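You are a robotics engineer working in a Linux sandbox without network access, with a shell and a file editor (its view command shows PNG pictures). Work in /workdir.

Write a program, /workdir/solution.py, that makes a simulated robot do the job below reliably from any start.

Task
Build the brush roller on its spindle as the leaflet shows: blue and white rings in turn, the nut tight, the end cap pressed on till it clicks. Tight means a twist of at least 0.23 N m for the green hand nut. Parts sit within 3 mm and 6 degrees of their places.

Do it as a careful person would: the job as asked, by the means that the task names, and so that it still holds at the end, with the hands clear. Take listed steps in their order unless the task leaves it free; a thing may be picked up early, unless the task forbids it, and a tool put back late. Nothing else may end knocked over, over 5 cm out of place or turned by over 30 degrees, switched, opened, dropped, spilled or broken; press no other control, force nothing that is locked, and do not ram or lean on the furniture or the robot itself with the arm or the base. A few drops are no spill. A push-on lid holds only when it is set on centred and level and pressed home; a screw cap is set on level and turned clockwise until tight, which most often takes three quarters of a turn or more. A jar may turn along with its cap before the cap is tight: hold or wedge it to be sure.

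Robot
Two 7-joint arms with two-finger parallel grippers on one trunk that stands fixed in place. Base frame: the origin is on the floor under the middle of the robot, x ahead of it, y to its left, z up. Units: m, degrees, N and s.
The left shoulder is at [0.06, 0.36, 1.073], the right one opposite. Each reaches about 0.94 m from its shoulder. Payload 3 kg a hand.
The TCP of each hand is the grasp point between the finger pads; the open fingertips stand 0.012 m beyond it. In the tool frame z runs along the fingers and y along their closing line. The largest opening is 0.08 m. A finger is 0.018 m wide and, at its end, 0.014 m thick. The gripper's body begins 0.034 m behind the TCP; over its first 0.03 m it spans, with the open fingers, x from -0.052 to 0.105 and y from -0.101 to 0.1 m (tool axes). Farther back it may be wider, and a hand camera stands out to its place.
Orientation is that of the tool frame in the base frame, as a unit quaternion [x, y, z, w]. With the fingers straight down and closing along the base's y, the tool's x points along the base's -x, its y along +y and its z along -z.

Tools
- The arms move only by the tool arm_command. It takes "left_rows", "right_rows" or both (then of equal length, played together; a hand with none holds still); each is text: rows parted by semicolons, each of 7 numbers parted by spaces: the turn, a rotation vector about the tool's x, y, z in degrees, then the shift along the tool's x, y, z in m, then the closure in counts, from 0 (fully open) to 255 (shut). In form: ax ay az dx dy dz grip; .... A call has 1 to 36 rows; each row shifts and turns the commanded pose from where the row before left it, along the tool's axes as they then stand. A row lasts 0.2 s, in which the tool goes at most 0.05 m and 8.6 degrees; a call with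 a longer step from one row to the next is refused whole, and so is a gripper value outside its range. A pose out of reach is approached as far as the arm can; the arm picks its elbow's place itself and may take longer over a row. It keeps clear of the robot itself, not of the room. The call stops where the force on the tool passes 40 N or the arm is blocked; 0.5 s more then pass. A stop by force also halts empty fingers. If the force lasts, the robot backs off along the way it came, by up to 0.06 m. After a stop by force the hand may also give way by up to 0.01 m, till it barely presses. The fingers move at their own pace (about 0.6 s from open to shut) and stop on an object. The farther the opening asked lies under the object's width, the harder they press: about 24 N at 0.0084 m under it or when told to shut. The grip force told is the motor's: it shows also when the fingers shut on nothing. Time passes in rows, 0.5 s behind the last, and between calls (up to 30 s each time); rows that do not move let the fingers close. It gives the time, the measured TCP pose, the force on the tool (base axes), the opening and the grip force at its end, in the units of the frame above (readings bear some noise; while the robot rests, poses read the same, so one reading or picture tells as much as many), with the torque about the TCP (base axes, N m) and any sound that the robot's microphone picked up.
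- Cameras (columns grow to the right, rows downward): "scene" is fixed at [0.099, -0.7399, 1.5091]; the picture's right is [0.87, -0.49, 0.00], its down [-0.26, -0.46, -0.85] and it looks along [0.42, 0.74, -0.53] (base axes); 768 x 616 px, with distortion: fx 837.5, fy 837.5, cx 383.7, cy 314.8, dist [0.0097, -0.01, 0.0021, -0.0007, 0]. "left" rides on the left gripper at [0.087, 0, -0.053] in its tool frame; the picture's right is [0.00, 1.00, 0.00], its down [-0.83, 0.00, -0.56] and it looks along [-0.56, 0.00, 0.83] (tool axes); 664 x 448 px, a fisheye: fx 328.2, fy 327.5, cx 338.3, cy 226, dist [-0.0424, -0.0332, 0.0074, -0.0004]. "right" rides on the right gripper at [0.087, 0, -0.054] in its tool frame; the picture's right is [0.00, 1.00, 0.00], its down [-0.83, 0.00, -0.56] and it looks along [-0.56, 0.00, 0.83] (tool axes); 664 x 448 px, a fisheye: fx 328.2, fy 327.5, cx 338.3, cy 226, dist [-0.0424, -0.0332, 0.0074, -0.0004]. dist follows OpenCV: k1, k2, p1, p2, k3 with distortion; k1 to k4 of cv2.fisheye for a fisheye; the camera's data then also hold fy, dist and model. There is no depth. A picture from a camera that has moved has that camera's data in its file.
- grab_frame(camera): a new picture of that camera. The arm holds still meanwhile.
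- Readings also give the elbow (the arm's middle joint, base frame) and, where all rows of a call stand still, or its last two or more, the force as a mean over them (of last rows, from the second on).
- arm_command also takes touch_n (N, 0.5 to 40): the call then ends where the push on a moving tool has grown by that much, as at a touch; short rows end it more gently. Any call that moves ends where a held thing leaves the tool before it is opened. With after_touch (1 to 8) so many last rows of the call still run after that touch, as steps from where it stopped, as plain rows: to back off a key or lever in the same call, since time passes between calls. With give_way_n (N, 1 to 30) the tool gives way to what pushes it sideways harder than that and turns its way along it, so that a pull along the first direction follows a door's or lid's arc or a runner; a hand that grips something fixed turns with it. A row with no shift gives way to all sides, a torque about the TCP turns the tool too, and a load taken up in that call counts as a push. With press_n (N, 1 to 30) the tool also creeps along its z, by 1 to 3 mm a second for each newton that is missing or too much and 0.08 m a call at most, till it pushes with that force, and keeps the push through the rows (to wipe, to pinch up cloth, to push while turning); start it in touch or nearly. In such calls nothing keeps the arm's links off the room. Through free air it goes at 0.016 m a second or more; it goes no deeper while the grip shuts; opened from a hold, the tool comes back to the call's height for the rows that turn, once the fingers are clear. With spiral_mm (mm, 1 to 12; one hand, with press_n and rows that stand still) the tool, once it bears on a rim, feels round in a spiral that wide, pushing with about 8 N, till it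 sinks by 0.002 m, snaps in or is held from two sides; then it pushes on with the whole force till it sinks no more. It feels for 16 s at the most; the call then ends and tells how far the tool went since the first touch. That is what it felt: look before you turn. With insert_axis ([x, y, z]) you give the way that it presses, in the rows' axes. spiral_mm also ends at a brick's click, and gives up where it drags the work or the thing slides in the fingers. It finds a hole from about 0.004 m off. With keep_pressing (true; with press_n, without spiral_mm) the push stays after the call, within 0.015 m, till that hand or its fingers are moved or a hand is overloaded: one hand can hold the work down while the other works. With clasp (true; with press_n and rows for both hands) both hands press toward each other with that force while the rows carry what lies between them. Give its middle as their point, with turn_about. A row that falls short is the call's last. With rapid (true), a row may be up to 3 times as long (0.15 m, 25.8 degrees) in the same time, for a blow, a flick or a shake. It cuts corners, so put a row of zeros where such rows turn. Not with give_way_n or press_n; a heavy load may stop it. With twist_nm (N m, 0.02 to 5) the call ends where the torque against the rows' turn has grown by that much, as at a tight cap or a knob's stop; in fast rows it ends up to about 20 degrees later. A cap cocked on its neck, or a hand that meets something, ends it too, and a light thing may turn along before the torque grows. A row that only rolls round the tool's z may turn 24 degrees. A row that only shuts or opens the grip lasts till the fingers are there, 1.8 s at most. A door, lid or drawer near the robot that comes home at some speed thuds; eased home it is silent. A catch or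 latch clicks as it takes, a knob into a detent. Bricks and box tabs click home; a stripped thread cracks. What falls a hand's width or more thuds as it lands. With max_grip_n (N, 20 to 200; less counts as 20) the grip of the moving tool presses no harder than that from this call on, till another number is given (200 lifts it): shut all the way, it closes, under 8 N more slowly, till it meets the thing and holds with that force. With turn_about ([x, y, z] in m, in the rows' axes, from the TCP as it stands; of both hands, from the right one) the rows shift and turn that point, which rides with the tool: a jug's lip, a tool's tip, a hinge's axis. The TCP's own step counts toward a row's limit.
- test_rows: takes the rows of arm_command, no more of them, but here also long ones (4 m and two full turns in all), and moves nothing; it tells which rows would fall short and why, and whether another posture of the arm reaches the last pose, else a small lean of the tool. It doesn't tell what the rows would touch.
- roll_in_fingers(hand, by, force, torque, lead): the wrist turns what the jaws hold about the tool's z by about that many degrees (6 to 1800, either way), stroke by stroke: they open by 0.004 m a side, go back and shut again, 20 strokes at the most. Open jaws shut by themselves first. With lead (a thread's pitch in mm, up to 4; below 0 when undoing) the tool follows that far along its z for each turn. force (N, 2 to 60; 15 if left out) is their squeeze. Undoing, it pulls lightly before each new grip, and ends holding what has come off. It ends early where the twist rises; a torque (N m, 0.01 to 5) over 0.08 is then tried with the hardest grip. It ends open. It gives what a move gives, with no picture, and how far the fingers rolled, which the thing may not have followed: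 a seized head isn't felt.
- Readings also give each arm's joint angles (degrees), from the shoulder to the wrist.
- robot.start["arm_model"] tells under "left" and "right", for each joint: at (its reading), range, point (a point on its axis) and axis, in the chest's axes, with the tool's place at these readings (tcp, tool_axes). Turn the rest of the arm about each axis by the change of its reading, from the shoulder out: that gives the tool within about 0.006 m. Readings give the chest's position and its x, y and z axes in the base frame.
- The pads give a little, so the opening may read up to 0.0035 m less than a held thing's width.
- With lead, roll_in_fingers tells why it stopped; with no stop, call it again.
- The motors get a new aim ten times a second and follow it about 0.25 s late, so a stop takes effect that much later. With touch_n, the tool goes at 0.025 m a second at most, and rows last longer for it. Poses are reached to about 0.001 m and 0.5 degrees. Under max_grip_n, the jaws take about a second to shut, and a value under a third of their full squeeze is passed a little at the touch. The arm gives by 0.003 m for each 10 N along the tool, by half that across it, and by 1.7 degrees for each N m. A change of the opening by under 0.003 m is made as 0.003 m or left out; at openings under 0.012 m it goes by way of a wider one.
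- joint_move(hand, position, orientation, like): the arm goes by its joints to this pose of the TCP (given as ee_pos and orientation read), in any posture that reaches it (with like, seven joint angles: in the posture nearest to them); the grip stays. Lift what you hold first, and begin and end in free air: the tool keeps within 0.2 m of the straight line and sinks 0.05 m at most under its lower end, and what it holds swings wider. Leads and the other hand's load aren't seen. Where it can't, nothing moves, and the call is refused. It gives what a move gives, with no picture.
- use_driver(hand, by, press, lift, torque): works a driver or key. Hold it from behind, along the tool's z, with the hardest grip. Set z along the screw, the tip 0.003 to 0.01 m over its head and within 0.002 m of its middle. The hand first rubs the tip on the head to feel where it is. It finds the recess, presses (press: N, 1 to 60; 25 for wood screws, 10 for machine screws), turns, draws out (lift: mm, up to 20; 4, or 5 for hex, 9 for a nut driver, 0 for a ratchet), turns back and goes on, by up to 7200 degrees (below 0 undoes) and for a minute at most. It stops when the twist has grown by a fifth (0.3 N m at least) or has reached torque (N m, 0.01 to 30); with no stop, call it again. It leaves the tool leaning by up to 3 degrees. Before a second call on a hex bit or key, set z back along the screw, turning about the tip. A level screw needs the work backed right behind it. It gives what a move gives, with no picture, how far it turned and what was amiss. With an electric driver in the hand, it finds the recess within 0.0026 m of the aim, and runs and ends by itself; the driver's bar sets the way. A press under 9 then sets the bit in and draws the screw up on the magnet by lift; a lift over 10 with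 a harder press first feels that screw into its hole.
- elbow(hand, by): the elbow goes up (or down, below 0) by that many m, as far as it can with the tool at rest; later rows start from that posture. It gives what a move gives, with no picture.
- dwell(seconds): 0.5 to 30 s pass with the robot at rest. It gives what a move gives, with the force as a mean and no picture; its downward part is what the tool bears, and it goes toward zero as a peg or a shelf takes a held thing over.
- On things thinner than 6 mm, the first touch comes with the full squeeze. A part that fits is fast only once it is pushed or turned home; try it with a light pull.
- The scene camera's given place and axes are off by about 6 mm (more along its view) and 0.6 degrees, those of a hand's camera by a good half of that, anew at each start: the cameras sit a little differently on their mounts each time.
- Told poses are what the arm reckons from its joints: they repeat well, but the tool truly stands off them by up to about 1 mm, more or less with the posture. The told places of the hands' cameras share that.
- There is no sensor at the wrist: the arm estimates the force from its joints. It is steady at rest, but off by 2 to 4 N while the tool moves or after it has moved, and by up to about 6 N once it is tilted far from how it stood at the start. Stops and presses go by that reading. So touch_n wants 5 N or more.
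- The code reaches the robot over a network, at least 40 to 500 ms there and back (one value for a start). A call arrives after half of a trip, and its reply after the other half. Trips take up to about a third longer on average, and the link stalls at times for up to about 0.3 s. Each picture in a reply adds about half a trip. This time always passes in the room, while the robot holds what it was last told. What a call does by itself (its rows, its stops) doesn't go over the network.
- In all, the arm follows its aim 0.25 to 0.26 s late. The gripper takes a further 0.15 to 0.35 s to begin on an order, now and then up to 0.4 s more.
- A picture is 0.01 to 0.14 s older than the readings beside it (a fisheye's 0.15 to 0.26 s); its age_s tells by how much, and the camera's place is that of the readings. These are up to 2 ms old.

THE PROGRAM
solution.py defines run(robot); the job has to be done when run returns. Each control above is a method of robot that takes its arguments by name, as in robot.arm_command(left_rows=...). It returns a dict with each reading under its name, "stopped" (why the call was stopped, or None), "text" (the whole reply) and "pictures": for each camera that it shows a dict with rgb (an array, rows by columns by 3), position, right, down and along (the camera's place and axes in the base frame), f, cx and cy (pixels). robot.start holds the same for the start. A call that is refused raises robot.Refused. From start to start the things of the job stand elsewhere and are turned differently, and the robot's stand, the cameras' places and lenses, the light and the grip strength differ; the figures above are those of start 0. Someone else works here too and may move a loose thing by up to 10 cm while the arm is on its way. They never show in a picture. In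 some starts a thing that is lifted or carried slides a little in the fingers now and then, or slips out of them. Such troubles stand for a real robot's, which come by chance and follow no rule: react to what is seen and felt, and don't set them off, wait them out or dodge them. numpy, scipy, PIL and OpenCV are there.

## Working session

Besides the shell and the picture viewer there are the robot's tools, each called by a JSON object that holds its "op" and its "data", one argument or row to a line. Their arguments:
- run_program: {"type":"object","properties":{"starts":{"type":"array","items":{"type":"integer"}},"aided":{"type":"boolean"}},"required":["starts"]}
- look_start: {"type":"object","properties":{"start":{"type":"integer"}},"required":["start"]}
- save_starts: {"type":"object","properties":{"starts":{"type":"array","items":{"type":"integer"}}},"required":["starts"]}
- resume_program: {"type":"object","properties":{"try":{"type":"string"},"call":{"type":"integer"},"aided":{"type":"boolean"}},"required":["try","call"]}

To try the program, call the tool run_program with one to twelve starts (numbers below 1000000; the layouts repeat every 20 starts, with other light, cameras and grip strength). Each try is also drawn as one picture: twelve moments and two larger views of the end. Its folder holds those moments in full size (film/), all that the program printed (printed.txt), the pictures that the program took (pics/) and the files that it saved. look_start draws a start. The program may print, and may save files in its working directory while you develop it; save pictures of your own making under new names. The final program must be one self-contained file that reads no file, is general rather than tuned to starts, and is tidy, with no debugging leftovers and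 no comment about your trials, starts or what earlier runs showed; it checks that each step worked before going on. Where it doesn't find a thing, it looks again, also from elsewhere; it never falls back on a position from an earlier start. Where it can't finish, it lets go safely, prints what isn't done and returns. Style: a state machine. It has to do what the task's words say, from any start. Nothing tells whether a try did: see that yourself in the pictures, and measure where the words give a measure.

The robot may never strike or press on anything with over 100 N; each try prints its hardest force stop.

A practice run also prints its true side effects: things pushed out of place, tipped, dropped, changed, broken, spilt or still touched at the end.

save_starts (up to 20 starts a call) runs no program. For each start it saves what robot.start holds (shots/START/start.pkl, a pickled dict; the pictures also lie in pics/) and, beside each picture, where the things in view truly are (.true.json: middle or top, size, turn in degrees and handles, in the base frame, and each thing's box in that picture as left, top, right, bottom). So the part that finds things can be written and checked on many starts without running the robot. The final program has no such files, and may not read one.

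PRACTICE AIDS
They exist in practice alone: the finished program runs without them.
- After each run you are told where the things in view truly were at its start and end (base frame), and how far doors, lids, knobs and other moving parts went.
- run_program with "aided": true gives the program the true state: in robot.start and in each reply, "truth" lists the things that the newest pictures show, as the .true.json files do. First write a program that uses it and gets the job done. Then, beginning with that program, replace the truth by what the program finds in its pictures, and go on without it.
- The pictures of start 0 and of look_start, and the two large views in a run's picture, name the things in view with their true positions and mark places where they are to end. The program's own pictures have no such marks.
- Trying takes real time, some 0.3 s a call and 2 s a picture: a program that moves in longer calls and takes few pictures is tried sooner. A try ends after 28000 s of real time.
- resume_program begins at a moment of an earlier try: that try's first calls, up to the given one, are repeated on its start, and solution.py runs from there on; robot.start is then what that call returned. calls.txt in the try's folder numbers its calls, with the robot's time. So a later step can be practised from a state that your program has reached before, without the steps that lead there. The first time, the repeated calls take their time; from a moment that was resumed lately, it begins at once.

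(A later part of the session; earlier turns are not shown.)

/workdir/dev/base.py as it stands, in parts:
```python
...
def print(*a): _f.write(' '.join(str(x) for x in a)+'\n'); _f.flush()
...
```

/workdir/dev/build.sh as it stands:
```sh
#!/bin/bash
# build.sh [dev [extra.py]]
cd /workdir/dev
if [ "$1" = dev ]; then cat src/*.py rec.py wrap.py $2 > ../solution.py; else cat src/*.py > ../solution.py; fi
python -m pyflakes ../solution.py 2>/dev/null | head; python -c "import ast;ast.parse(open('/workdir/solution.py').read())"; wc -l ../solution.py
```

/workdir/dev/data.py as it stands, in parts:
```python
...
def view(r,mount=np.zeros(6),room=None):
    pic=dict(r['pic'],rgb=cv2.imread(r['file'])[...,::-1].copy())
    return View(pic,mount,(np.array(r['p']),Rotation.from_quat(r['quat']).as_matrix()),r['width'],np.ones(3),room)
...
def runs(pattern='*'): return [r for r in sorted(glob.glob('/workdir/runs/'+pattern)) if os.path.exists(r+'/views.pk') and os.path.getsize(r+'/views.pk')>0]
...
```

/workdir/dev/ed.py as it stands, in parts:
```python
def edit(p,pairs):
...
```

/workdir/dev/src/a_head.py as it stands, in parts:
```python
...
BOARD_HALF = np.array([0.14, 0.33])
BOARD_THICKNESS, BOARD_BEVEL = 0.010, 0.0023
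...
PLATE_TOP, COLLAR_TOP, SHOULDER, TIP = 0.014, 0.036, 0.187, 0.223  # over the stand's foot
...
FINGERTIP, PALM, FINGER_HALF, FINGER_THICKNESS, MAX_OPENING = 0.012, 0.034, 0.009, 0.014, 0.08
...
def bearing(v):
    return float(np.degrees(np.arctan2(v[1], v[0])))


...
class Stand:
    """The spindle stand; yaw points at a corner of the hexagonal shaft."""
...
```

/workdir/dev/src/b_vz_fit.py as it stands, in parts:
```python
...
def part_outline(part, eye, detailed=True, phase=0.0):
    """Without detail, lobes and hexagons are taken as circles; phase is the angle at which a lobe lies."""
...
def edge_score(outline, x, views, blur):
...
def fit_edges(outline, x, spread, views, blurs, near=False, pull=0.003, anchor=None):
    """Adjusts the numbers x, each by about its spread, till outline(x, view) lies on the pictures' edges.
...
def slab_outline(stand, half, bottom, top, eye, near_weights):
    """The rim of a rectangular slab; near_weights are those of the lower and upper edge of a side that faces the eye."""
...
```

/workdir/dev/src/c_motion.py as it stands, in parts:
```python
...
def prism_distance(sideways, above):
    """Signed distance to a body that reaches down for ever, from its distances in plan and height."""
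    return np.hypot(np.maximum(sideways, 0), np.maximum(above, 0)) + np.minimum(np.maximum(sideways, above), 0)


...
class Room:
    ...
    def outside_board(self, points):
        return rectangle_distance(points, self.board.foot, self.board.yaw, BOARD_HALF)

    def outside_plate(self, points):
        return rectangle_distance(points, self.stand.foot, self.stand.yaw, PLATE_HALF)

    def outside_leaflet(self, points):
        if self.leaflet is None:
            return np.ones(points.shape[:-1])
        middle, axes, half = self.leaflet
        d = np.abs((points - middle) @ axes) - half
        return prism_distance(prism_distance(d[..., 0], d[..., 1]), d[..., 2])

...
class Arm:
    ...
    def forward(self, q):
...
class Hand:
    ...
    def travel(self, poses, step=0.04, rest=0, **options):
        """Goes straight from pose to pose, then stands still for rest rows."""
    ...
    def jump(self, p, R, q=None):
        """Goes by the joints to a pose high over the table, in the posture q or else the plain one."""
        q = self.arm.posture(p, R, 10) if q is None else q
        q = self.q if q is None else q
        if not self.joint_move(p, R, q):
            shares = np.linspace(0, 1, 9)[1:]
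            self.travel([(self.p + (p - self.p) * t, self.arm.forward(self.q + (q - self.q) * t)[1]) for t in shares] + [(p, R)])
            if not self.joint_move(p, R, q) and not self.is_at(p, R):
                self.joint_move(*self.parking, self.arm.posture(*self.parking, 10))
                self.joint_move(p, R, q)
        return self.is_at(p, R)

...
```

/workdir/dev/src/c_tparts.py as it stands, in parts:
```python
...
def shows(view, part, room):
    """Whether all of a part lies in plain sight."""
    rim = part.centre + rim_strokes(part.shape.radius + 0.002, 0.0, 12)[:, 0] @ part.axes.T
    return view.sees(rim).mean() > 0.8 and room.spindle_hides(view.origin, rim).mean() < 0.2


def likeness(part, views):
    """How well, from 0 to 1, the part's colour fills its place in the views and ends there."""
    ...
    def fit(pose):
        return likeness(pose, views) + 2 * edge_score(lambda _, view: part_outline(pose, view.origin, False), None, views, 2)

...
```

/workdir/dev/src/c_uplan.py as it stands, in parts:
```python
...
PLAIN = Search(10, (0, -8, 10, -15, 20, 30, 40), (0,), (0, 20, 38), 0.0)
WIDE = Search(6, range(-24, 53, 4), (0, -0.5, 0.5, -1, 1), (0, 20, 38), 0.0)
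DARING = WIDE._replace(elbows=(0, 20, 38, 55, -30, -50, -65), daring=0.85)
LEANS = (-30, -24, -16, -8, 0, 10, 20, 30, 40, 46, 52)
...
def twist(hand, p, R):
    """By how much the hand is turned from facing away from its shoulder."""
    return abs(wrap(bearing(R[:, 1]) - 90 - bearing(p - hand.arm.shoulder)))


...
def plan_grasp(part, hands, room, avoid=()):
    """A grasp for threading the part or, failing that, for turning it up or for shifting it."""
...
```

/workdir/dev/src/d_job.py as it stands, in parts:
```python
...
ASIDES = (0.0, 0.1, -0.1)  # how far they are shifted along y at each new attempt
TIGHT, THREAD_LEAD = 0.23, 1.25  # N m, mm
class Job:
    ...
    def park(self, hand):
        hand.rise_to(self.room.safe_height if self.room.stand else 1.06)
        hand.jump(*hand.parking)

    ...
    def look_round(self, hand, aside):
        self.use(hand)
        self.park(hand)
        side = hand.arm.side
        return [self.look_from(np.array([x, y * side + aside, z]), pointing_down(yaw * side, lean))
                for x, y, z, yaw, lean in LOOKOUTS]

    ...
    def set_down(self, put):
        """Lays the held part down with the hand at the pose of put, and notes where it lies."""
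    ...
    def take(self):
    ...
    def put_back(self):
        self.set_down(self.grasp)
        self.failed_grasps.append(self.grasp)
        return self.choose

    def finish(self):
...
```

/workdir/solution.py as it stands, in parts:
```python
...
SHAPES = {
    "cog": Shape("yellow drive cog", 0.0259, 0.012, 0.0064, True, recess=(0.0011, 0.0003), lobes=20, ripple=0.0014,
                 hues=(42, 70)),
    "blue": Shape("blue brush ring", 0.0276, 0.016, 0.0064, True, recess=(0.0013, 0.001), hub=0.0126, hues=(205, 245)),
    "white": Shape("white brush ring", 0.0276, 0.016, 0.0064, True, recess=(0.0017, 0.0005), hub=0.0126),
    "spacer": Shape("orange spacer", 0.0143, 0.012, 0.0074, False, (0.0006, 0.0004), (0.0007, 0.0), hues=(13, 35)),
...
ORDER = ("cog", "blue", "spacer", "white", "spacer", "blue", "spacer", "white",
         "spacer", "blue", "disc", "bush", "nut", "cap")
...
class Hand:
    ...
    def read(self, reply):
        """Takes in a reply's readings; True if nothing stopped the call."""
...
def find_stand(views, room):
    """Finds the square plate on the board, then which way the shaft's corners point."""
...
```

```bash
cd /workdir && cat dev/src/d_job.py
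```

```text
# ---------------------------------------------------------------- the job

# x, y (towards the hand's own side), z, yaw (likewise) and lean of the poses from which a hand looks over the table
LOOKOUTS = ((0.50, 0.24, 1.08, 0, 10), (0.64, 0.26, 1.06, 75, 10), (0.68, 0.24, 1.06, 0, 0),
            (0.64, 0.20, 1.06, -80, 10), (0.60, 0.10, 1.06, -10, -25), (0.56, 0.06, 1.08, -10, 20))
ASIDES = (0.0, 0.1, -0.1)  # how far they are shifted along y at each new attempt
TIGHT, THREAD_LEAD = 0.23, 1.25  # N m, mm


class Job:
    """Each state is a method that returns the next state; LIMITS says how often one may run for one part."""
    LIMITS = {"survey": 3, "search": 5, "seek_stand": 4, "choose": 24, "align": 14, "reseat": 3, "tighten": 4, "press_cap": 4}

    def __init__(self, robot):
        self.robot = robot
        self.hands = [Hand(robot, "left"), Hand(robot, "right")]
        self.hand = None  # the one that is at work; the other is parked
        self.room = Room()
        self.step = 0
        self.part = self.grasp = None  # the part in question as it lies, and how it is taken
        self.held = None  # the part in the jaws, in the tool frame
        self.stud = None  # the stand as the working hand's camera places it
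        self.fastened = False
        self.failed_grasps, self.runs = [], Counter()

    def run(self):
        state = self.survey
        while state:
            self.runs[state.__name__] += 1
            if self.runs[state.__name__] > self.LIMITS.get(state.__name__, 50):
                print(f"Giving up after repeated attempts to {state.__name__.replace('_', ' ')}.")
                state = self.finish
            state = state()

    @property
    def kind(self):
        return ORDER[self.step]

    # ------------------------------------------------------------ shared moves

    def park(self, hand):
        hand.rise_to(self.room.safe_height if self.room.stand else 1.06)
        hand.jump(*hand.parking)

    def use(self, hand):
        if self.hand not in (None, hand):
            self.park(self.hand)
        self.hand = hand

    def look_from(self, p, R):
        view = self.hand.look_from(p, R, self.room)
        if self.room.stand:
            balance(view, self.room)
            self.hand.gain = view.gain
        return view

    def look_round(self, hand, aside):
        self.use(hand)
        self.park(hand)
        side = hand.arm.side
        return [self.look_from(np.array([x, y * side + aside, z]), pointing_down(yaw * side, lean))
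                for x, y, z, yaw, lean in LOOKOUTS]

    def go_over(self, way):
        """Brings the working hand to the start of a way."""
        self.hand.rise_to(self.room.safe_height)
        return self.hand.jump(*way.hover, way.q)

    def come_upright(self):
        """Brings a hand that can do so over the spindle with its fingers straight down; gives the way on."""
        nut = Part("nut", np.array([0, 0, 0.0045]), FINGERS_DOWN)
        for hand in sorted(self.hands, key=lambda hand: hand is not self.hand):
            if way := way_to_spindle(hand, nut, self.room, reserve=0.008):
                self.use(hand)
                return way if self.go_over(way) else None
        return None

    def straddle(self):
        """Sets the open fingers round the part on top of the spindle; gives that part, None if that fails."""
        way = self.come_upright()
        if way is None:
            return None
        hand, shape, R = self.hand, SHAPES[self.kind], way.hover[1]
        hand.set_opening(2 * shape.radius + 0.016)
        part = find_on_spindle(self.kind, [self.look_from(*pose) for pose in way.looks], self.room)
        if part is None:
            return None
        goal = part.centre + UP * (FINGERTIP - shape.height / 2)
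        for height in (TIP + 0.035, TIP + 0.025):
            hand.move(np.r_[goal[:2], self.room.stand.foot[2] + height], R)
        hand.lower_to(goal, R)
        return part if hand.is_at(goal, R) else None

    def leave_spindle(self):
        self.hand.jaws(max(self.hand.width, 2 * SHAPES[self.kind].radius + 0.016))
        self.held = None
        self.hand.rise_to(self.room.stand.at(TIP + 0.05)[2])

    def depth(self):
        """How far the held part's underside is below the spindle's tip."""
        return (over_tip(self.held, self.stud, self.hand.R, 0.0) - self.hand.p)[2]

    def push_on(self):
        """Takes the held part down the spindle, feeling for the way where it catches; True if it got far enough."""
        hand, goal = self.hand, DEPTHS[self.kind]
        if self.depth() < goal - 0.0025:
            hand.move(hand.p - UP * (goal - self.depth()), step=0.005, touch_n=TOUCH)
        if self.depth() < goal - 0.0025 and hand.holds():
            hand.press(8, spiral_mm=3)
        return self.depth() > goal - 0.0025 or not hand.holds()

    def wrench(self):
        """Turns the seated nut on in small steps till it is well over tight or the grip gives; gives the twist reached."""
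        hand, twists, best = self.hand, [0.0] * 3, 0.0
        hand.roll(-105 - hand.rolled())
        idle = np.mean([hand.roll(3, rest=3) for _ in range(6)])
        hand.jaws(0.0)
        while best < 1.8 * TIGHT and len(twists) < 50 and hand.holds():
            twists.append(hand.roll(3, rest=3) - idle)
            best = max(best, np.mean(twists[-4:]))
        return best

    def set_down(self, put):
        """Lays the held part down with the hand at the pose of put, and notes where it lies."""
        hand = self.hand
        if self.go_over(put.way) and hand.travel(put.way.looks):
            hand.lower_to(put.p, put.R)
        if hand.holds():
            self.room.parts.append(settled(self.held.carried_to(hand.p, hand.R), self.room))
        hand.jaws(put.opening + 0.004)
        self.held = None
        self.go_back(put.way)

    def go_back(self, way):
        self.hand.travel([pose for pose in way.looks[::-1] + [way.hover] if pose[0][2] > self.hand.p[2] - 0.003])

    # ------------------------------------------------------------ states

    def survey(self):
        """Calibrates both hands' cameras and maps the board, the stand, the surroundings and the parts."""
        room, views, clouds = self.room, [], []
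        for hand in self.hands:
            hand.set_opening(MAX_OPENING)
            self.park(hand)
        for hand in self.hands:
            own = self.look_round(hand, ASIDES[self.runs["survey"] - 1])
            hand.mount, cloud = calibrate(own)
            views += own
            clouds.append(cloud)
        cloud = np.vstack(clouds)
        room.board, board_quality = find_board(views, 0.745)
        for view in views:
            balance(view, room)
        stand, stand_quality = find_stand(views, room)
        if min(board_quality, stand_quality) < 0.18:
            return self.survey
        room.stand = stand
        map_surroundings(views, cloud, room)
        update_parts(views, room, ORDER)
        return self.choose

    def search(self):
        """Looks over the table again for the parts that are missing."""
        room, views = self.room, []
        for hand in sorted(self.hands, key=lambda hand: hand is not self.hand):
            hand.set_opening(MAX_OPENING)
            views += self.look_round(hand, room.stand.foot[1] + ASIDES[self.runs["search"] % 3 - 1])
            room.stand = track_stand(views, room) or room.stand
            update_parts(views, room, ORDER[self.step:])
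            if not room.missing(ORDER[self.step:]):
                break
        return self.choose

    def seek_stand(self):
        """Looks over the table for the stand, which is not where it was."""
        room = self.room
        stand, quality = find_stand(self.look_round(self.hand, room.stand.foot[1] + ASIDES[self.runs["seek_stand"] % 3 - 1]), room)
        if quality < 0.2:
            return self.seek_stand
        room.stand = stand
        return self.align if self.held else self.check

    def choose(self):
        """Picks the next part; of several alike the hardest to get at goes first, while the stack is low."""
        room = self.room
        if room.missing(ORDER[self.step:]) and not self.runs["search"]:
            return self.search
        plans = [(plan_grasp(part, self.hands, room, self.failed_grasps), part) for part in room.parts if part.kind == self.kind]
        plans = [plan for plan in plans if plan[0]]
        if not plans:
            room.parts = [part for part in room.parts if part.kind != self.kind]
            return self.search
        self.grasp, self.part = max(plans, key=lambda plan: plan[0].cost)
        return self.approach

    def approach(self):
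        """Comes down over the part, looking on the way whether it still lies there."""
        room, grasp, hand = self.room, self.grasp, self.grasp.hand
        self.use(hand)
        hand.set_opening(grasp.opening)
        path = grasp.way.looks + [(grasp.p, grasp.R)]
        arrived = self.go_over(grasp.way)
        if not arrived or hand.arm.follow(hand.q, path, room, grasp.opening, self.part, daring=1.2, spare=0.3) is None:
            self.failed_grasps.append(grasp)
            return self.choose
        views = []
        for pose in [grasp.way.hover] + grasp.way.looks:
            views.append(self.look_from(*pose))
            if not hand.is_at(*pose):
                self.failed_grasps.append(grasp)
                return self.withdraw
            if not still_there(self.part, views[-1], room):
                room.parts.remove(self.part)
                update_parts(views[-1:], room, ORDER[self.step:])
                return self.withdraw
        seen = identify(self.kind, self.part.centre, views[1:], room)
        if seen and seen.axis @ self.part.axis < 0:
            seen = seen.flipped()
        if seen and self.kind in ONE_WAY_UP:
            seen = true_way_round(seen, views[1:])
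        room.parts.remove(self.part)
        room.parts += [seen] if seen else []
        if not seen or np.linalg.norm(seen.centre - self.part.centre) > 0.006 or angle(seen.axis, self.part.axis) > 7:
            return self.withdraw
        tilt = swing(self.part.axis, seen.axis)
        self.grasp = grasp._replace(p=seen.centre + tilt @ (grasp.p - self.part.centre), R=tilt @ grasp.R)
        self.part = seen
        return self.take

    def withdraw(self):
        """Goes back up the way it came."""
        self.go_back(self.grasp.way)
        if not self.held:
            return self.choose
        if not self.hand.holds():
            return self.lost
        return self.align if self.grasp.put_lean is None else self.shift

    def take(self):
        hand, grasp = self.hand, self.grasp
        floor = self.room.hand_clearance(grasp.p, grasp.R, grasp.opening, self.part)[0]
        hand.lower_to(grasp.p + UP * max(0.0, 0.0008 - floor), grasp.R)
        if hand.is_at(grasp.p, grasp.R):
            hand.jaws(0.0)
        if hand.spans(self.kind) or hand.holds() and grasp.put_lean is not None:
            self.room.parts.remove(self.part)
            self.held = self.part.seen_from(hand.p, hand.R)
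            self.held = squared(self.held) if grasp.put_lean is None else self.held
        else:
            hand.jaws(grasp.opening)
            self.failed_grasps.append(grasp)
        return self.withdraw

    def shift(self):
        """Sets the part down in the open, turned as planned, from where it can be taken better."""
        grasp = self.grasp
        leans = sorted(LEANS, key=lambda lean: abs(lean - grasp.put_lean))[:3]
        puts = (plan_put_down(self.hand, self.held, grasp.opening, lean, self.room) for lean in leans)
        self.set_down(next(filter(None, puts), grasp))
        return self.choose

    def lost(self):
        """The part has left the jaws: lets it come to rest, then sees whether it fell on the spindle or beside it."""
        print(f"The {SHAPES[self.kind].label} slipped from the fingers.")
        self.held = None
        self.robot.dwell(seconds=3)
        return self.check

    def align(self):
        """Carries the part to the spindle and measures both of them in the same two pictures."""
        hand, room = self.hand, self.room
        way = way_to_spindle(hand, self.held, room)
        if way is None:
            return self.put_back
        arrived = self.go_over(way)
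        views = [self.look_from(*pose) for pose in way.looks if arrived and hand.holds()]
        if not hand.holds():
            return self.lost
        if not arrived:
            return self.align
        retry = self.runs["align"] > 1
        held = fit_part(self.held, views, np.diag([0.002 if retry else 0.001, 0.001, 0.003]) @ hand.R,
                        [(0, 6 if retry else 2.5, 0)], tool_frame)
        if held.quality < 0.3:
            return self.align if not retry else self.put_back
        # The jaws hold the part in their middle, so what is seen of an offset is the camera's own.
        hand.mount[0] -= 0.7 * held.centre[1]
        self.held = replace(held, centre=held.centre * [1, 0.3, 1])
        for view in views:
            view.remount(hand.mount)
        self.stud = find_stud(views, room)
        if self.stud is None:
            return self.seek_stand
        room.stand = replace(self.stud, foot=np.r_[self.stud.foot[:2], room.stand.foot[2]])
        return self.thread

    def thread(self):
        """Lowers the part over the stud and on to the shaft."""
        hand = self.hand
        R = min(threading_axes(self.held, self.stud), key=lambda R: turn_between(R, hand.R))
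        if not self.held.shape.keyed:
            R = swing(hand.R @ self.held.axis, UP) @ hand.R
        for gap in (0.02, 0.011, 0.003):
            hand.move(over_tip(self.held, self.stud, R, gap), R)
        hand.heard = ""
        return self.release if self.push_on() else self.ease_on

    def ease_on(self):
        """A keyed part that rests on the shaft's shoulder is turned a little; any other is aligned anew."""
        hand, level = self.hand, self.hand.R
        if self.held.shape.keyed and self.depth() > TIP - SHOULDER - 0.004:
            for yaw in (12, -12, 24, -24):
                R = about_z(yaw) @ level
                hand.move(over_tip(self.held, self.stud, hand.R, SHOULDER - TIP + 0.004), step=0.005)
                hand.move(over_tip(self.held, self.stud, R, SHOULDER - TIP + 0.004), R)
                if self.push_on():
                    return self.release
        hand.move(over_tip(self.held, self.stud, hand.R, STUD_LOOK), step=0.005, touch_n=10)
        if self.depth() > 0:
            return self.release
        if not hand.holds():
            return self.lost
        return self.align if self.runs["ease_on"] % 3 else self.put_back

    def release(self):
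        self.leave_spindle()
        return self.check

    def check(self):
        """Looks from the side whether the part sits in its place on the spindle."""
        hand, room = self.hand, self.room
        hand.set_opening(MAX_OPENING)
        hand.rise_to(room.safe_height)
        views = []
        for yaw in (0, 40, -40):
            towards = about_z(yaw) @ inwards(hand, room.stand.foot)
            pose = np.r_[(room.stand.foot + 0.07 * towards)[:2], room.safe_height], pointing_down(bearing(-towards))
            hand.jump(*pose)
            views.append(self.look_from(*pose))
            stand = track_stand(views, room)
            if stand is None:
                return self.seek_stand
            room.stand = stand
            self.part = find_on_spindle(self.kind, views[-1:], room)
            if self.part:
                break
        else:
            update_parts(views, room, ORDER[self.step:])
            return self.choose
        bottom = self.part.centre[2] - self.part.shape.height / 2 - room.stand.foot[2]
        if self.kind == "nut" and not (self.fastened and bottom < room.stack + 0.004):
            return self.tighten
        if self.kind == "cap" and not self.fastened:
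            return self.press_cap
        if bottom > max(room.stack + 0.006, TIP - 0.046):
            return self.reseat
        return self.next_part

    def reseat(self):
        """Takes hold again of a part that has not slid down."""
        part = self.straddle()
        if part:
            self.hand.jaws(0.0)
        if not part or not self.hand.spans(self.kind):
            return self.release
        self.held = squared(part.seen_from(self.hand.p, self.hand.R))
        self.stud = replace(self.room.stand, foot=np.r_[part.centre[:2], self.room.stand.foot[2]])
        return self.release if self.push_on() else self.ease_on

    def tighten(self):
        """Runs the nut down till the twist rises, then turns it on as hard as the grip allows."""
        if self.straddle():
            hand = self.hand
            for _ in range(5):
                reply = self.robot.roll_in_fingers(hand=hand.name, by=1800, force=20, torque=TIGHT + 0.07, lead=THREAD_LEAD)
                if not hand.read(reply) or hand.p[2] < self.room.stand.at(self.room.stack + 0.005)[2]:
                    break
            twist = self.wrench()
            self.fastened = twist > TIGHT
            print(f"The nut took a twist of {twist:.2f} N m.")
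        return self.release

    def press_cap(self):
        """Presses the cap home with the shut fingertips, till it is heard to snap."""
        self.fastened = any("snap" in hand.heard for hand in self.hands)
        if not self.fastened and (way := self.come_upright()):
            hand, top = self.hand, self.part.centre + UP * self.part.shape.height / 2
            hand.heard = ""
            hand.jaws(0.0)
            hand.move(top + UP * (FINGERTIP + 0.015), way.hover[1])
            hand.move(top + UP * (FINGERTIP - 0.004), step=0.003, touch_n=TOUCH)
            hand.press(min(30, 22 + 4 * self.runs["press_cap"]), rows=10)
            self.fastened = "snap" in hand.heard
            hand.rise_to(top[2] + 0.04)
        print("The cap clicked." if self.fastened else "The cap has not clicked yet.")
        return self.check

    def next_part(self):
        print(f"Step {self.step + 1}: the {SHAPES[self.kind].label} is on.")
        self.room.stack = SHOULDER if self.kind == "disc" else self.room.stack + SHAPES[self.kind].height
        self.step += 1
        self.fastened, self.failed_grasps, self.runs = False, [], Counter()
        return self.choose if self.step < len(ORDER) else self.finish

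    def put_back(self):
        self.set_down(self.grasp)
        self.failed_grasps.append(self.grasp)
        return self.choose

    def finish(self):
        if self.held:
            self.set_down(self.grasp)
        if self.hand:
            self.park(self.hand)
        left = ", ".join(SHAPES[kind].label for kind in ORDER[self.step:])
        print(f"Not done: {left}." if left else "The brush roller is built.")


def run(robot):
    Job(robot).run()
```

```bash
cd /workdir/dev && cat ed.py && python - <<'EOF'
from ed import edit
edit('src/d_job.py',[
('''            self.runs[state.__name__] += 1
            if self.runs[state.__name__] > self.LIMITS.get(state.__name__, 50):
                print(f"Giving up after repeated attempts to {state.__name__.replace('_', ' ')}.")
                state = self.finish
            state = state()
''','''            name = state.__name__
            self.runs[name] += 1
            if self.runs[name] > self.LIMITS.get(name, 50):
                print(f"Giving up after repeated attempts to {name.replace('_', ' ')}.")
                state = self.finish
            try:
                state = state()
            except self.robot.Refused as refusal:
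                print(f"The robot refused a call: {refusal}")
                state = None if state == self.finish else self.finish
        left = ", ".join(SHAPES[kind].label for kind in ORDER[self.step:])
        print(f"Not done: {left}." if left else "The brush roller is built.")
'''),
('''    def finish(self):
        if self.held:
            self.set_down(self.grasp)
        if self.hand:
            self.park(self.hand)
        left = ", ".join(SHAPES[kind].label for kind in ORDER[self.step:])
        print(f"Not done: {left}." if left else "The brush roller is built.")
''','''    def finish(self):
        """Lays down what is still held and takes the hand clear."""
        if self.held:
            self.set_down(self.grasp)
        if self.hand:
            self.park(self.hand)
'''),
('''    def put_back(self):
        self.set_down''','''    def put_back(self):
        """Lays the part down where it was taken, to grasp it anew."""
        self.set_down'''),
('''    def take(self):
        hand, grasp''','''    def take(self):
        """Shuts the jaws round the part and checks by their width that they hold it."""
        hand, grasp'''),
('''        stand, quality = find_stand(self.look_round(self.hand, room.stand.foot[1] + ASIDES[self.runs["seek_stand"] % 3 - 1]), room)
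''','''        views = self.look_round(self.hand, room.stand.foot[1] + ASIDES[self.runs["seek_stand"] % 3 - 1])
        stand, quality = find_stand(views, room)
'''),
])
EOF
./build.sh && cd .. && awk '{ if (length($0)>125) print FILENAME": "FNR": "length($0) }' solution.py; grep -n "open(\|pickle\|truth\|Recorder\|import " solution.py
python - <<'EOF'
import re,ast
s=open('/workdir/solution.py').read()
t=ast.parse(s)
names=set()
for n in ast.walk(t):
    if isinstance(n,(ast.FunctionDef,ast.ClassDef)): names.add(n.name)
    if isinstance(n,ast.Name) and isinstance(n.ctx,ast.Store) and n.id.isupper(): names.add(n.id)
    if isinstance(n,ast.Attribute) and isinstance(n.ctx,ast.Store): names.add(n.attr)
for n in sorted(names):
    c=len(re.findall(r'\b'+n+r'\b',s))
    if c<2: print('unused',n)
EOF
```

```text
def edit(p,pairs):
    p='/workdir/dev/'+p; s=open(p).read()
    for a,b in pairs:
        if isinstance(a,tuple):
            i=s.index(a[0]); j=s.index(a[1],i) if a[1] else len(s); s=s[:i]+b+s[j:]
        else:
            assert s.count(a)>=1,(p,a); s=s.replace(a,b)
    open(p,'w').write(s)
1801 ../solution.py
solution.py: 418: 126
solution.py: 812: 129
solution.py: 930: 130
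solution.py: 950: 129
solution.py: 957: 126
solution.py: 1091: 126
solution.py: 1384: 126
solution.py: 1568: 129
7:from collections import Counter, namedtuple
8:from dataclasses import dataclass, field, replace
9:from functools import lru_cache
10:from itertools import product
12:import cv2
13:import numpy as np
14:from scipy.optimize import least_squares
15:from scipy.spatial import cKDTree
16:from scipy.spatial.transform import Rotation
214:        return inside & self.is_open(unit(points - self.origin), np.linalg.norm(points - self.origin, axis=-1))
219:    def is_open(self, rays, reach=1.0):
234:        return self.is_open(self.rays(np.mgrid[0:columns, 0:rows].T))
```

```bash
cd /workdir/dev && awk '{ if (length($0)>120) print FILENAME": "FNR": "$0 }' src/*.py
```

```text
src/b_view.py: 71:             finger = (z < FINGERTIP + 0.004) & (out > -0.003) & (out < FINGER_THICKNESS + 0.004 + 0.8 * np.maximum(0, -z))
src/b_vz_fit.py: 114:             across = np.hstack([np.sum(slopes * normals, -1) * np.sqrt(weights) for _, _, normals, weights, slopes in traces])
src/b_vz_fit.py: 182:     """The rim of a rectangular slab; near_weights are those of the lower and upper edge of a side that faces the eye."""
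src/b_vz_fit.py: 211:             left, right = (np.array([np.cos(b), np.sin(b), 0]) @ (eye - corner) > 0 for b in (a - np.pi / 6, a + np.pi / 6))
src/c_motion.py: 103:         for outside, top in ((self.outside_board, self.board.foot[2]), (self.outside_plate, self.stand.foot[2] + PLATE_TOP)):
src/c_motion.py: 116:         surfaces = np.minimum(z - self.table, prism_distance(self.outside_board(points) - 0.002, z - self.board.foot[2]))
src/c_motion.py: 118:         things = [(self.outside_leaflet(points), 0.012), (self.cloths.query(points, distance_upper_bound=0.15)[0], 0.012)]
src/c_motion.py: 150:         self.tool = chest @ model["tcp"] + origin, Rotation.from_matrix(chest @ np.array(model["tool_axes"]).T).as_matrix()
src/c_motion.py: 283:             self.travel([(self.p + (p - self.p) * t, self.arm.forward(self.q + (q - self.q) * t)[1]) for t in shares] + [(p, R)])
src/c_survey.py: 64:         response = cv2.filter2D(picture.astype(np.float32), -1, kernel - (kernel != 0) * kernel.sum() / np.abs(kernel).sum())
src/c_survey.py: 79:         return slab_outline(Stand(x[:3], x[3]), BOARD_HALF, -BOARD_THICKNESS - BOARD_BEVEL, -BOARD_BEVEL, view.origin, (1.0, 0.3))
src/c_survey.py: 99:     x, quality = max((fit_edges(outline, [x, y, yaw + quarter], [0.003, 0.003, 2], views, (3, 1.5, 0.7)) for quarter in (0, 90)),
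src/c_survey.py: 106:     cloud = cloud[(cloud[:, 2] > room.table + 0.025) & (room.outside_board(cloud) > 0.01) & (room.outside_board(cloud) < 0.3)]
src/c_tparts.py: 70:     views = sorted((view for view in views if shows(view, poses[0], room)), key=lambda v: np.linalg.norm(v.origin - spot))[:4]
src/c_tparts.py: 153:         return likeness(pose, views) + 2 * edge_score(lambda _, view: part_outline(pose, view.origin, False), None, views, 2)
src/c_uplan.py: 99:     for yaw, lean in product(range(-180, 180, 10) if part.tilt > 175 else bearing(part.axis) + np.array([0, 180]), LEANS):
src/c_uplan.py: 183:     tries = [(threading_poses, search) for search in (PLAIN, WIDE, DARING)] if part.tilt < 50 else [(turning_poses, WIDE)]
src/d_job.py: 14:     LIMITS = {"survey": 3, "search": 5, "seek_stand": 4, "choose": 24, "align": 14, "reseat": 3, "tighten": 4, "press_cap": 4}
src/d_job.py: 122:         """Turns the seated nut on in small steps till it is well over tight or the grip gives; gives the twist reached."""
src/d_job.py: 198:         plans = [(plan_grasp(part, self.hands, room, self.failed_grasps), part) for part in room.parts if part.kind == self.kind]
src/d_job.py: 386:                 reply = self.robot.roll_in_fingers(hand=hand.name, by=1800, force=20, torque=TIGHT + 0.07, lead=THREAD_LEAD)
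```

```bash
cd /workdir/dev && cp -r src src_before_wrap && python - <<'EOF'
from ed import edit
edit('src/b_view.py',[
('''            finger = (z < FINGERTIP + 0.004) & (out > -0.003) & (out < FINGER_THICKNESS + 0.004 + 0.8 * np.maximum(0, -z))
''','''            thickness = FINGER_THICKNESS + 0.004 + 0.8 * np.maximum(0, -z)
            finger = (z < FINGERTIP + 0.004) & (out > -0.003) & (out < thickness)
''')])
edit('src/b_vz_fit.py',[
('''            across = np.hstack([np.sum(slopes * normals, -1) * np.sqrt(weights) for _, _, normals, weights, slopes in traces])
''','''            across = np.hstack([np.sum(slopes * normals, -1) * np.sqrt(weights)
                                for _, _, normals, weights, slopes in traces])
'''),
('''"""The rim of a rectangular slab; near_weights are those of the lower and upper edge of a side that faces the eye."""''',
 '''"""The rim of a rectangular slab; near_weights are those of the lower and upper edge of a side facing the eye."""'''),
('''            left, right = (np.array([np.cos(b), np.sin(b), 0]) @ (eye - corner) > 0 for b in (a - np.pi / 6, a + np.pi / 6))
''','''            left, right = (np.array([np.cos(b), np.sin(b), 0]) @ (eye - corner) > 0
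                           for b in (a - np.pi / 6, a + np.pi / 6))
''')])
edit('src/c_motion.py',[
('''        for outside, top in ((self.outside_board, self.board.foot[2]), (self.outside_plate, self.stand.foot[2] + PLATE_TOP)):
''','''        for outside, top in ((self.outside_board, self.board.foot[2]),
                             (self.outside_plate, self.stand.foot[2] + PLATE_TOP)):
'''),
('''        surfaces = np.minimum(z - self.table, prism_distance(self.outside_board(points) - 0.002, z - self.board.foot[2]))
        surfaces = np.minimum(surfaces, prism_distance(self.outside_plate(points) - 0.003, z - foot[2] - PLATE_TOP))
        things = [(self.outside_leaflet(points), 0.012), (self.cloths.query(points, distance_upper_bound=0.15)[0], 0.012)]
''','''        surfaces = np.min([z - self.table,
                           prism_distance(self.outside_board(points) - 0.002, z - self.board.foot[2]),
                           prism_distance(self.outside_plate(points) - 0.003, z - foot[2] - PLATE_TOP)], axis=0)
        things = [(self.outside_leaflet(points), 0.012),
                  (self.cloths.query(points, distance_upper_bound=0.15)[0], 0.012)]
'''),
('''        self.tool = chest @ model["tcp"] + origin, Rotation.from_matrix(chest @ np.array(model["tool_axes"]).T).as_matrix()
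''','''        self.tool = (chest @ model["tcp"] + origin,
                     Rotation.from_matrix(chest @ np.array(model["tool_axes"]).T).as_matrix())
'''),
('''            shares = np.linspace(0, 1, 9)[1:]
            self.travel([(self.p + (p - self.p) * t, self.arm.forward(self.q + (q - self.q) * t)[1]) for t in shares] + [(p, R)])
''','''            self.travel([(self.p + (p - self.p) * share, self.arm.forward(self.q + (q - self.q) * share)[1])
                         for share in np.linspace(0, 1, 9)[1:]] + [(p, R)])
''')])
edit('src/c_survey.py',[
('''        response = cv2.filter2D(picture.astype(np.float32), -1, kernel - (kernel != 0) * kernel.sum() / np.abs(kernel).sum())
''','''        kernel = kernel - (kernel != 0) * kernel.sum() / np.abs(kernel).sum()
        response = cv2.filter2D(picture.astype(np.float32), -1, kernel)
'''),
('''        return slab_outline(Stand(x[:3], x[3]), BOARD_HALF, -BOARD_THICKNESS - BOARD_BEVEL, -BOARD_BEVEL, view.origin, (1.0, 0.3))
''','''        return slab_outline(Stand(x[:3], x[3]), BOARD_HALF, -BOARD_THICKNESS - BOARD_BEVEL, -BOARD_BEVEL,
                            view.origin, (1.0, 0.3))
'''),
('''    x, quality = max((fit_edges(outline, [x, y, yaw + quarter], [0.003, 0.003, 2], views, (3, 1.5, 0.7)) for quarter in (0, 90)),
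                     key=lambda fit: fit[1])
''','''    fits = [fit_edges(outline, [x, y, yaw + quarter], [0.003, 0.003, 2], views, (3, 1.5, 0.7)) for quarter in (0, 90)]
    x, quality = max(fits, key=lambda fit: fit[1])
'''),
('''    cloud = cloud[(cloud[:, 2] > room.table + 0.025) & (room.outside_board(cloud) > 0.01) & (room.outside_board(cloud) < 0.3)]
''','''    beyond = room.outside_board(cloud)
    cloud = cloud[(cloud[:, 2] > room.table + 0.025) & (beyond > 0.01) & (beyond < 0.3)]
''')])
edit('src/c_tparts.py',[
('''    views = sorted((view for view in views if shows(view, poses[0], room)), key=lambda v: np.linalg.norm(v.origin - spot))[:4]
''','''    views = sorted((view for view in views if shows(view, poses[0], room)),
                   key=lambda view: np.linalg.norm(view.origin - spot))[:4]
'''),
('''        return likeness(pose, views) + 2 * edge_score(lambda _, view: part_outline(pose, view.origin, False), None, views, 2)
''','''        edges = edge_score(lambda _, view: part_outline(pose, view.origin, False), None, views, 2)
        return likeness(pose, views) + 2 * edges
''')])
edit('src/c_uplan.py',[
('''    for yaw, lean in product(range(-180, 180, 10) if part.tilt > 175 else bearing(part.axis) + np.array([0, 180]), LEANS):
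''','''    yaws = range(-180, 180, 10) if part.tilt > 175 else bearing(part.axis) + np.array([0, 180])
    for yaw, lean in product(yaws, LEANS):
'''),
('''    tries = [(threading_poses, search) for search in (PLAIN, WIDE, DARING)] if part.tilt < 50 else [(turning_poses, WIDE)]
''','''    if part.tilt < 50:
        tries = [(threading_poses, search) for search in (PLAIN, WIDE, DARING)]
    else:
        tries = [(turning_poses, WIDE)]
''')])
edit('src/d_job.py',[
('''    LIMITS = {"survey": 3, "search": 5, "seek_stand": 4, "choose": 24, "align": 14, "reseat": 3, "tighten": 4, "press_cap": 4}
''','''    LIMITS = {"survey": 3, "search": 5, "seek_stand": 4, "choose": 24, "align": 14,
              "reseat": 3, "tighten": 4, "press_cap": 4}
'''),
('''"""Turns the seated nut on in small steps till it is well over tight or the grip gives; gives the twist reached."""''',
 '''"""Turns the seated nut on in small steps till it is well over tight or the grip slips; gives the twist."""'''),
('''        plans = [(plan_grasp(part, self.hands, room, self.failed_grasps), part) for part in room.parts if part.kind == self.kind]
''','''        plans = [(plan_grasp(part, self.hands, room, self.failed_grasps), part)
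                 for part in room.parts if part.kind == self.kind]
'''),
('''                reply = self.robot.roll_in_fingers(hand=hand.name, by=1800, force=20, torque=TIGHT + 0.07, lead=THREAD_LEAD)
''','''                reply = self.robot.roll_in_fingers(hand=hand.name, by=1800, force=20, torque=TIGHT + 0.07,
                                                   lead=THREAD_LEAD)
''')])
EOF
awk '{ if (length($0)>120) print FILENAME": "FNR": "$0 }' src/*.py; ./build.sh; python -c "
import sys; sys.path.insert(0,'/workdir'); import solution; print('ok')"; rm -rf /workdir/__pycache__
```

```text
1820 ../solution.py
ok
```

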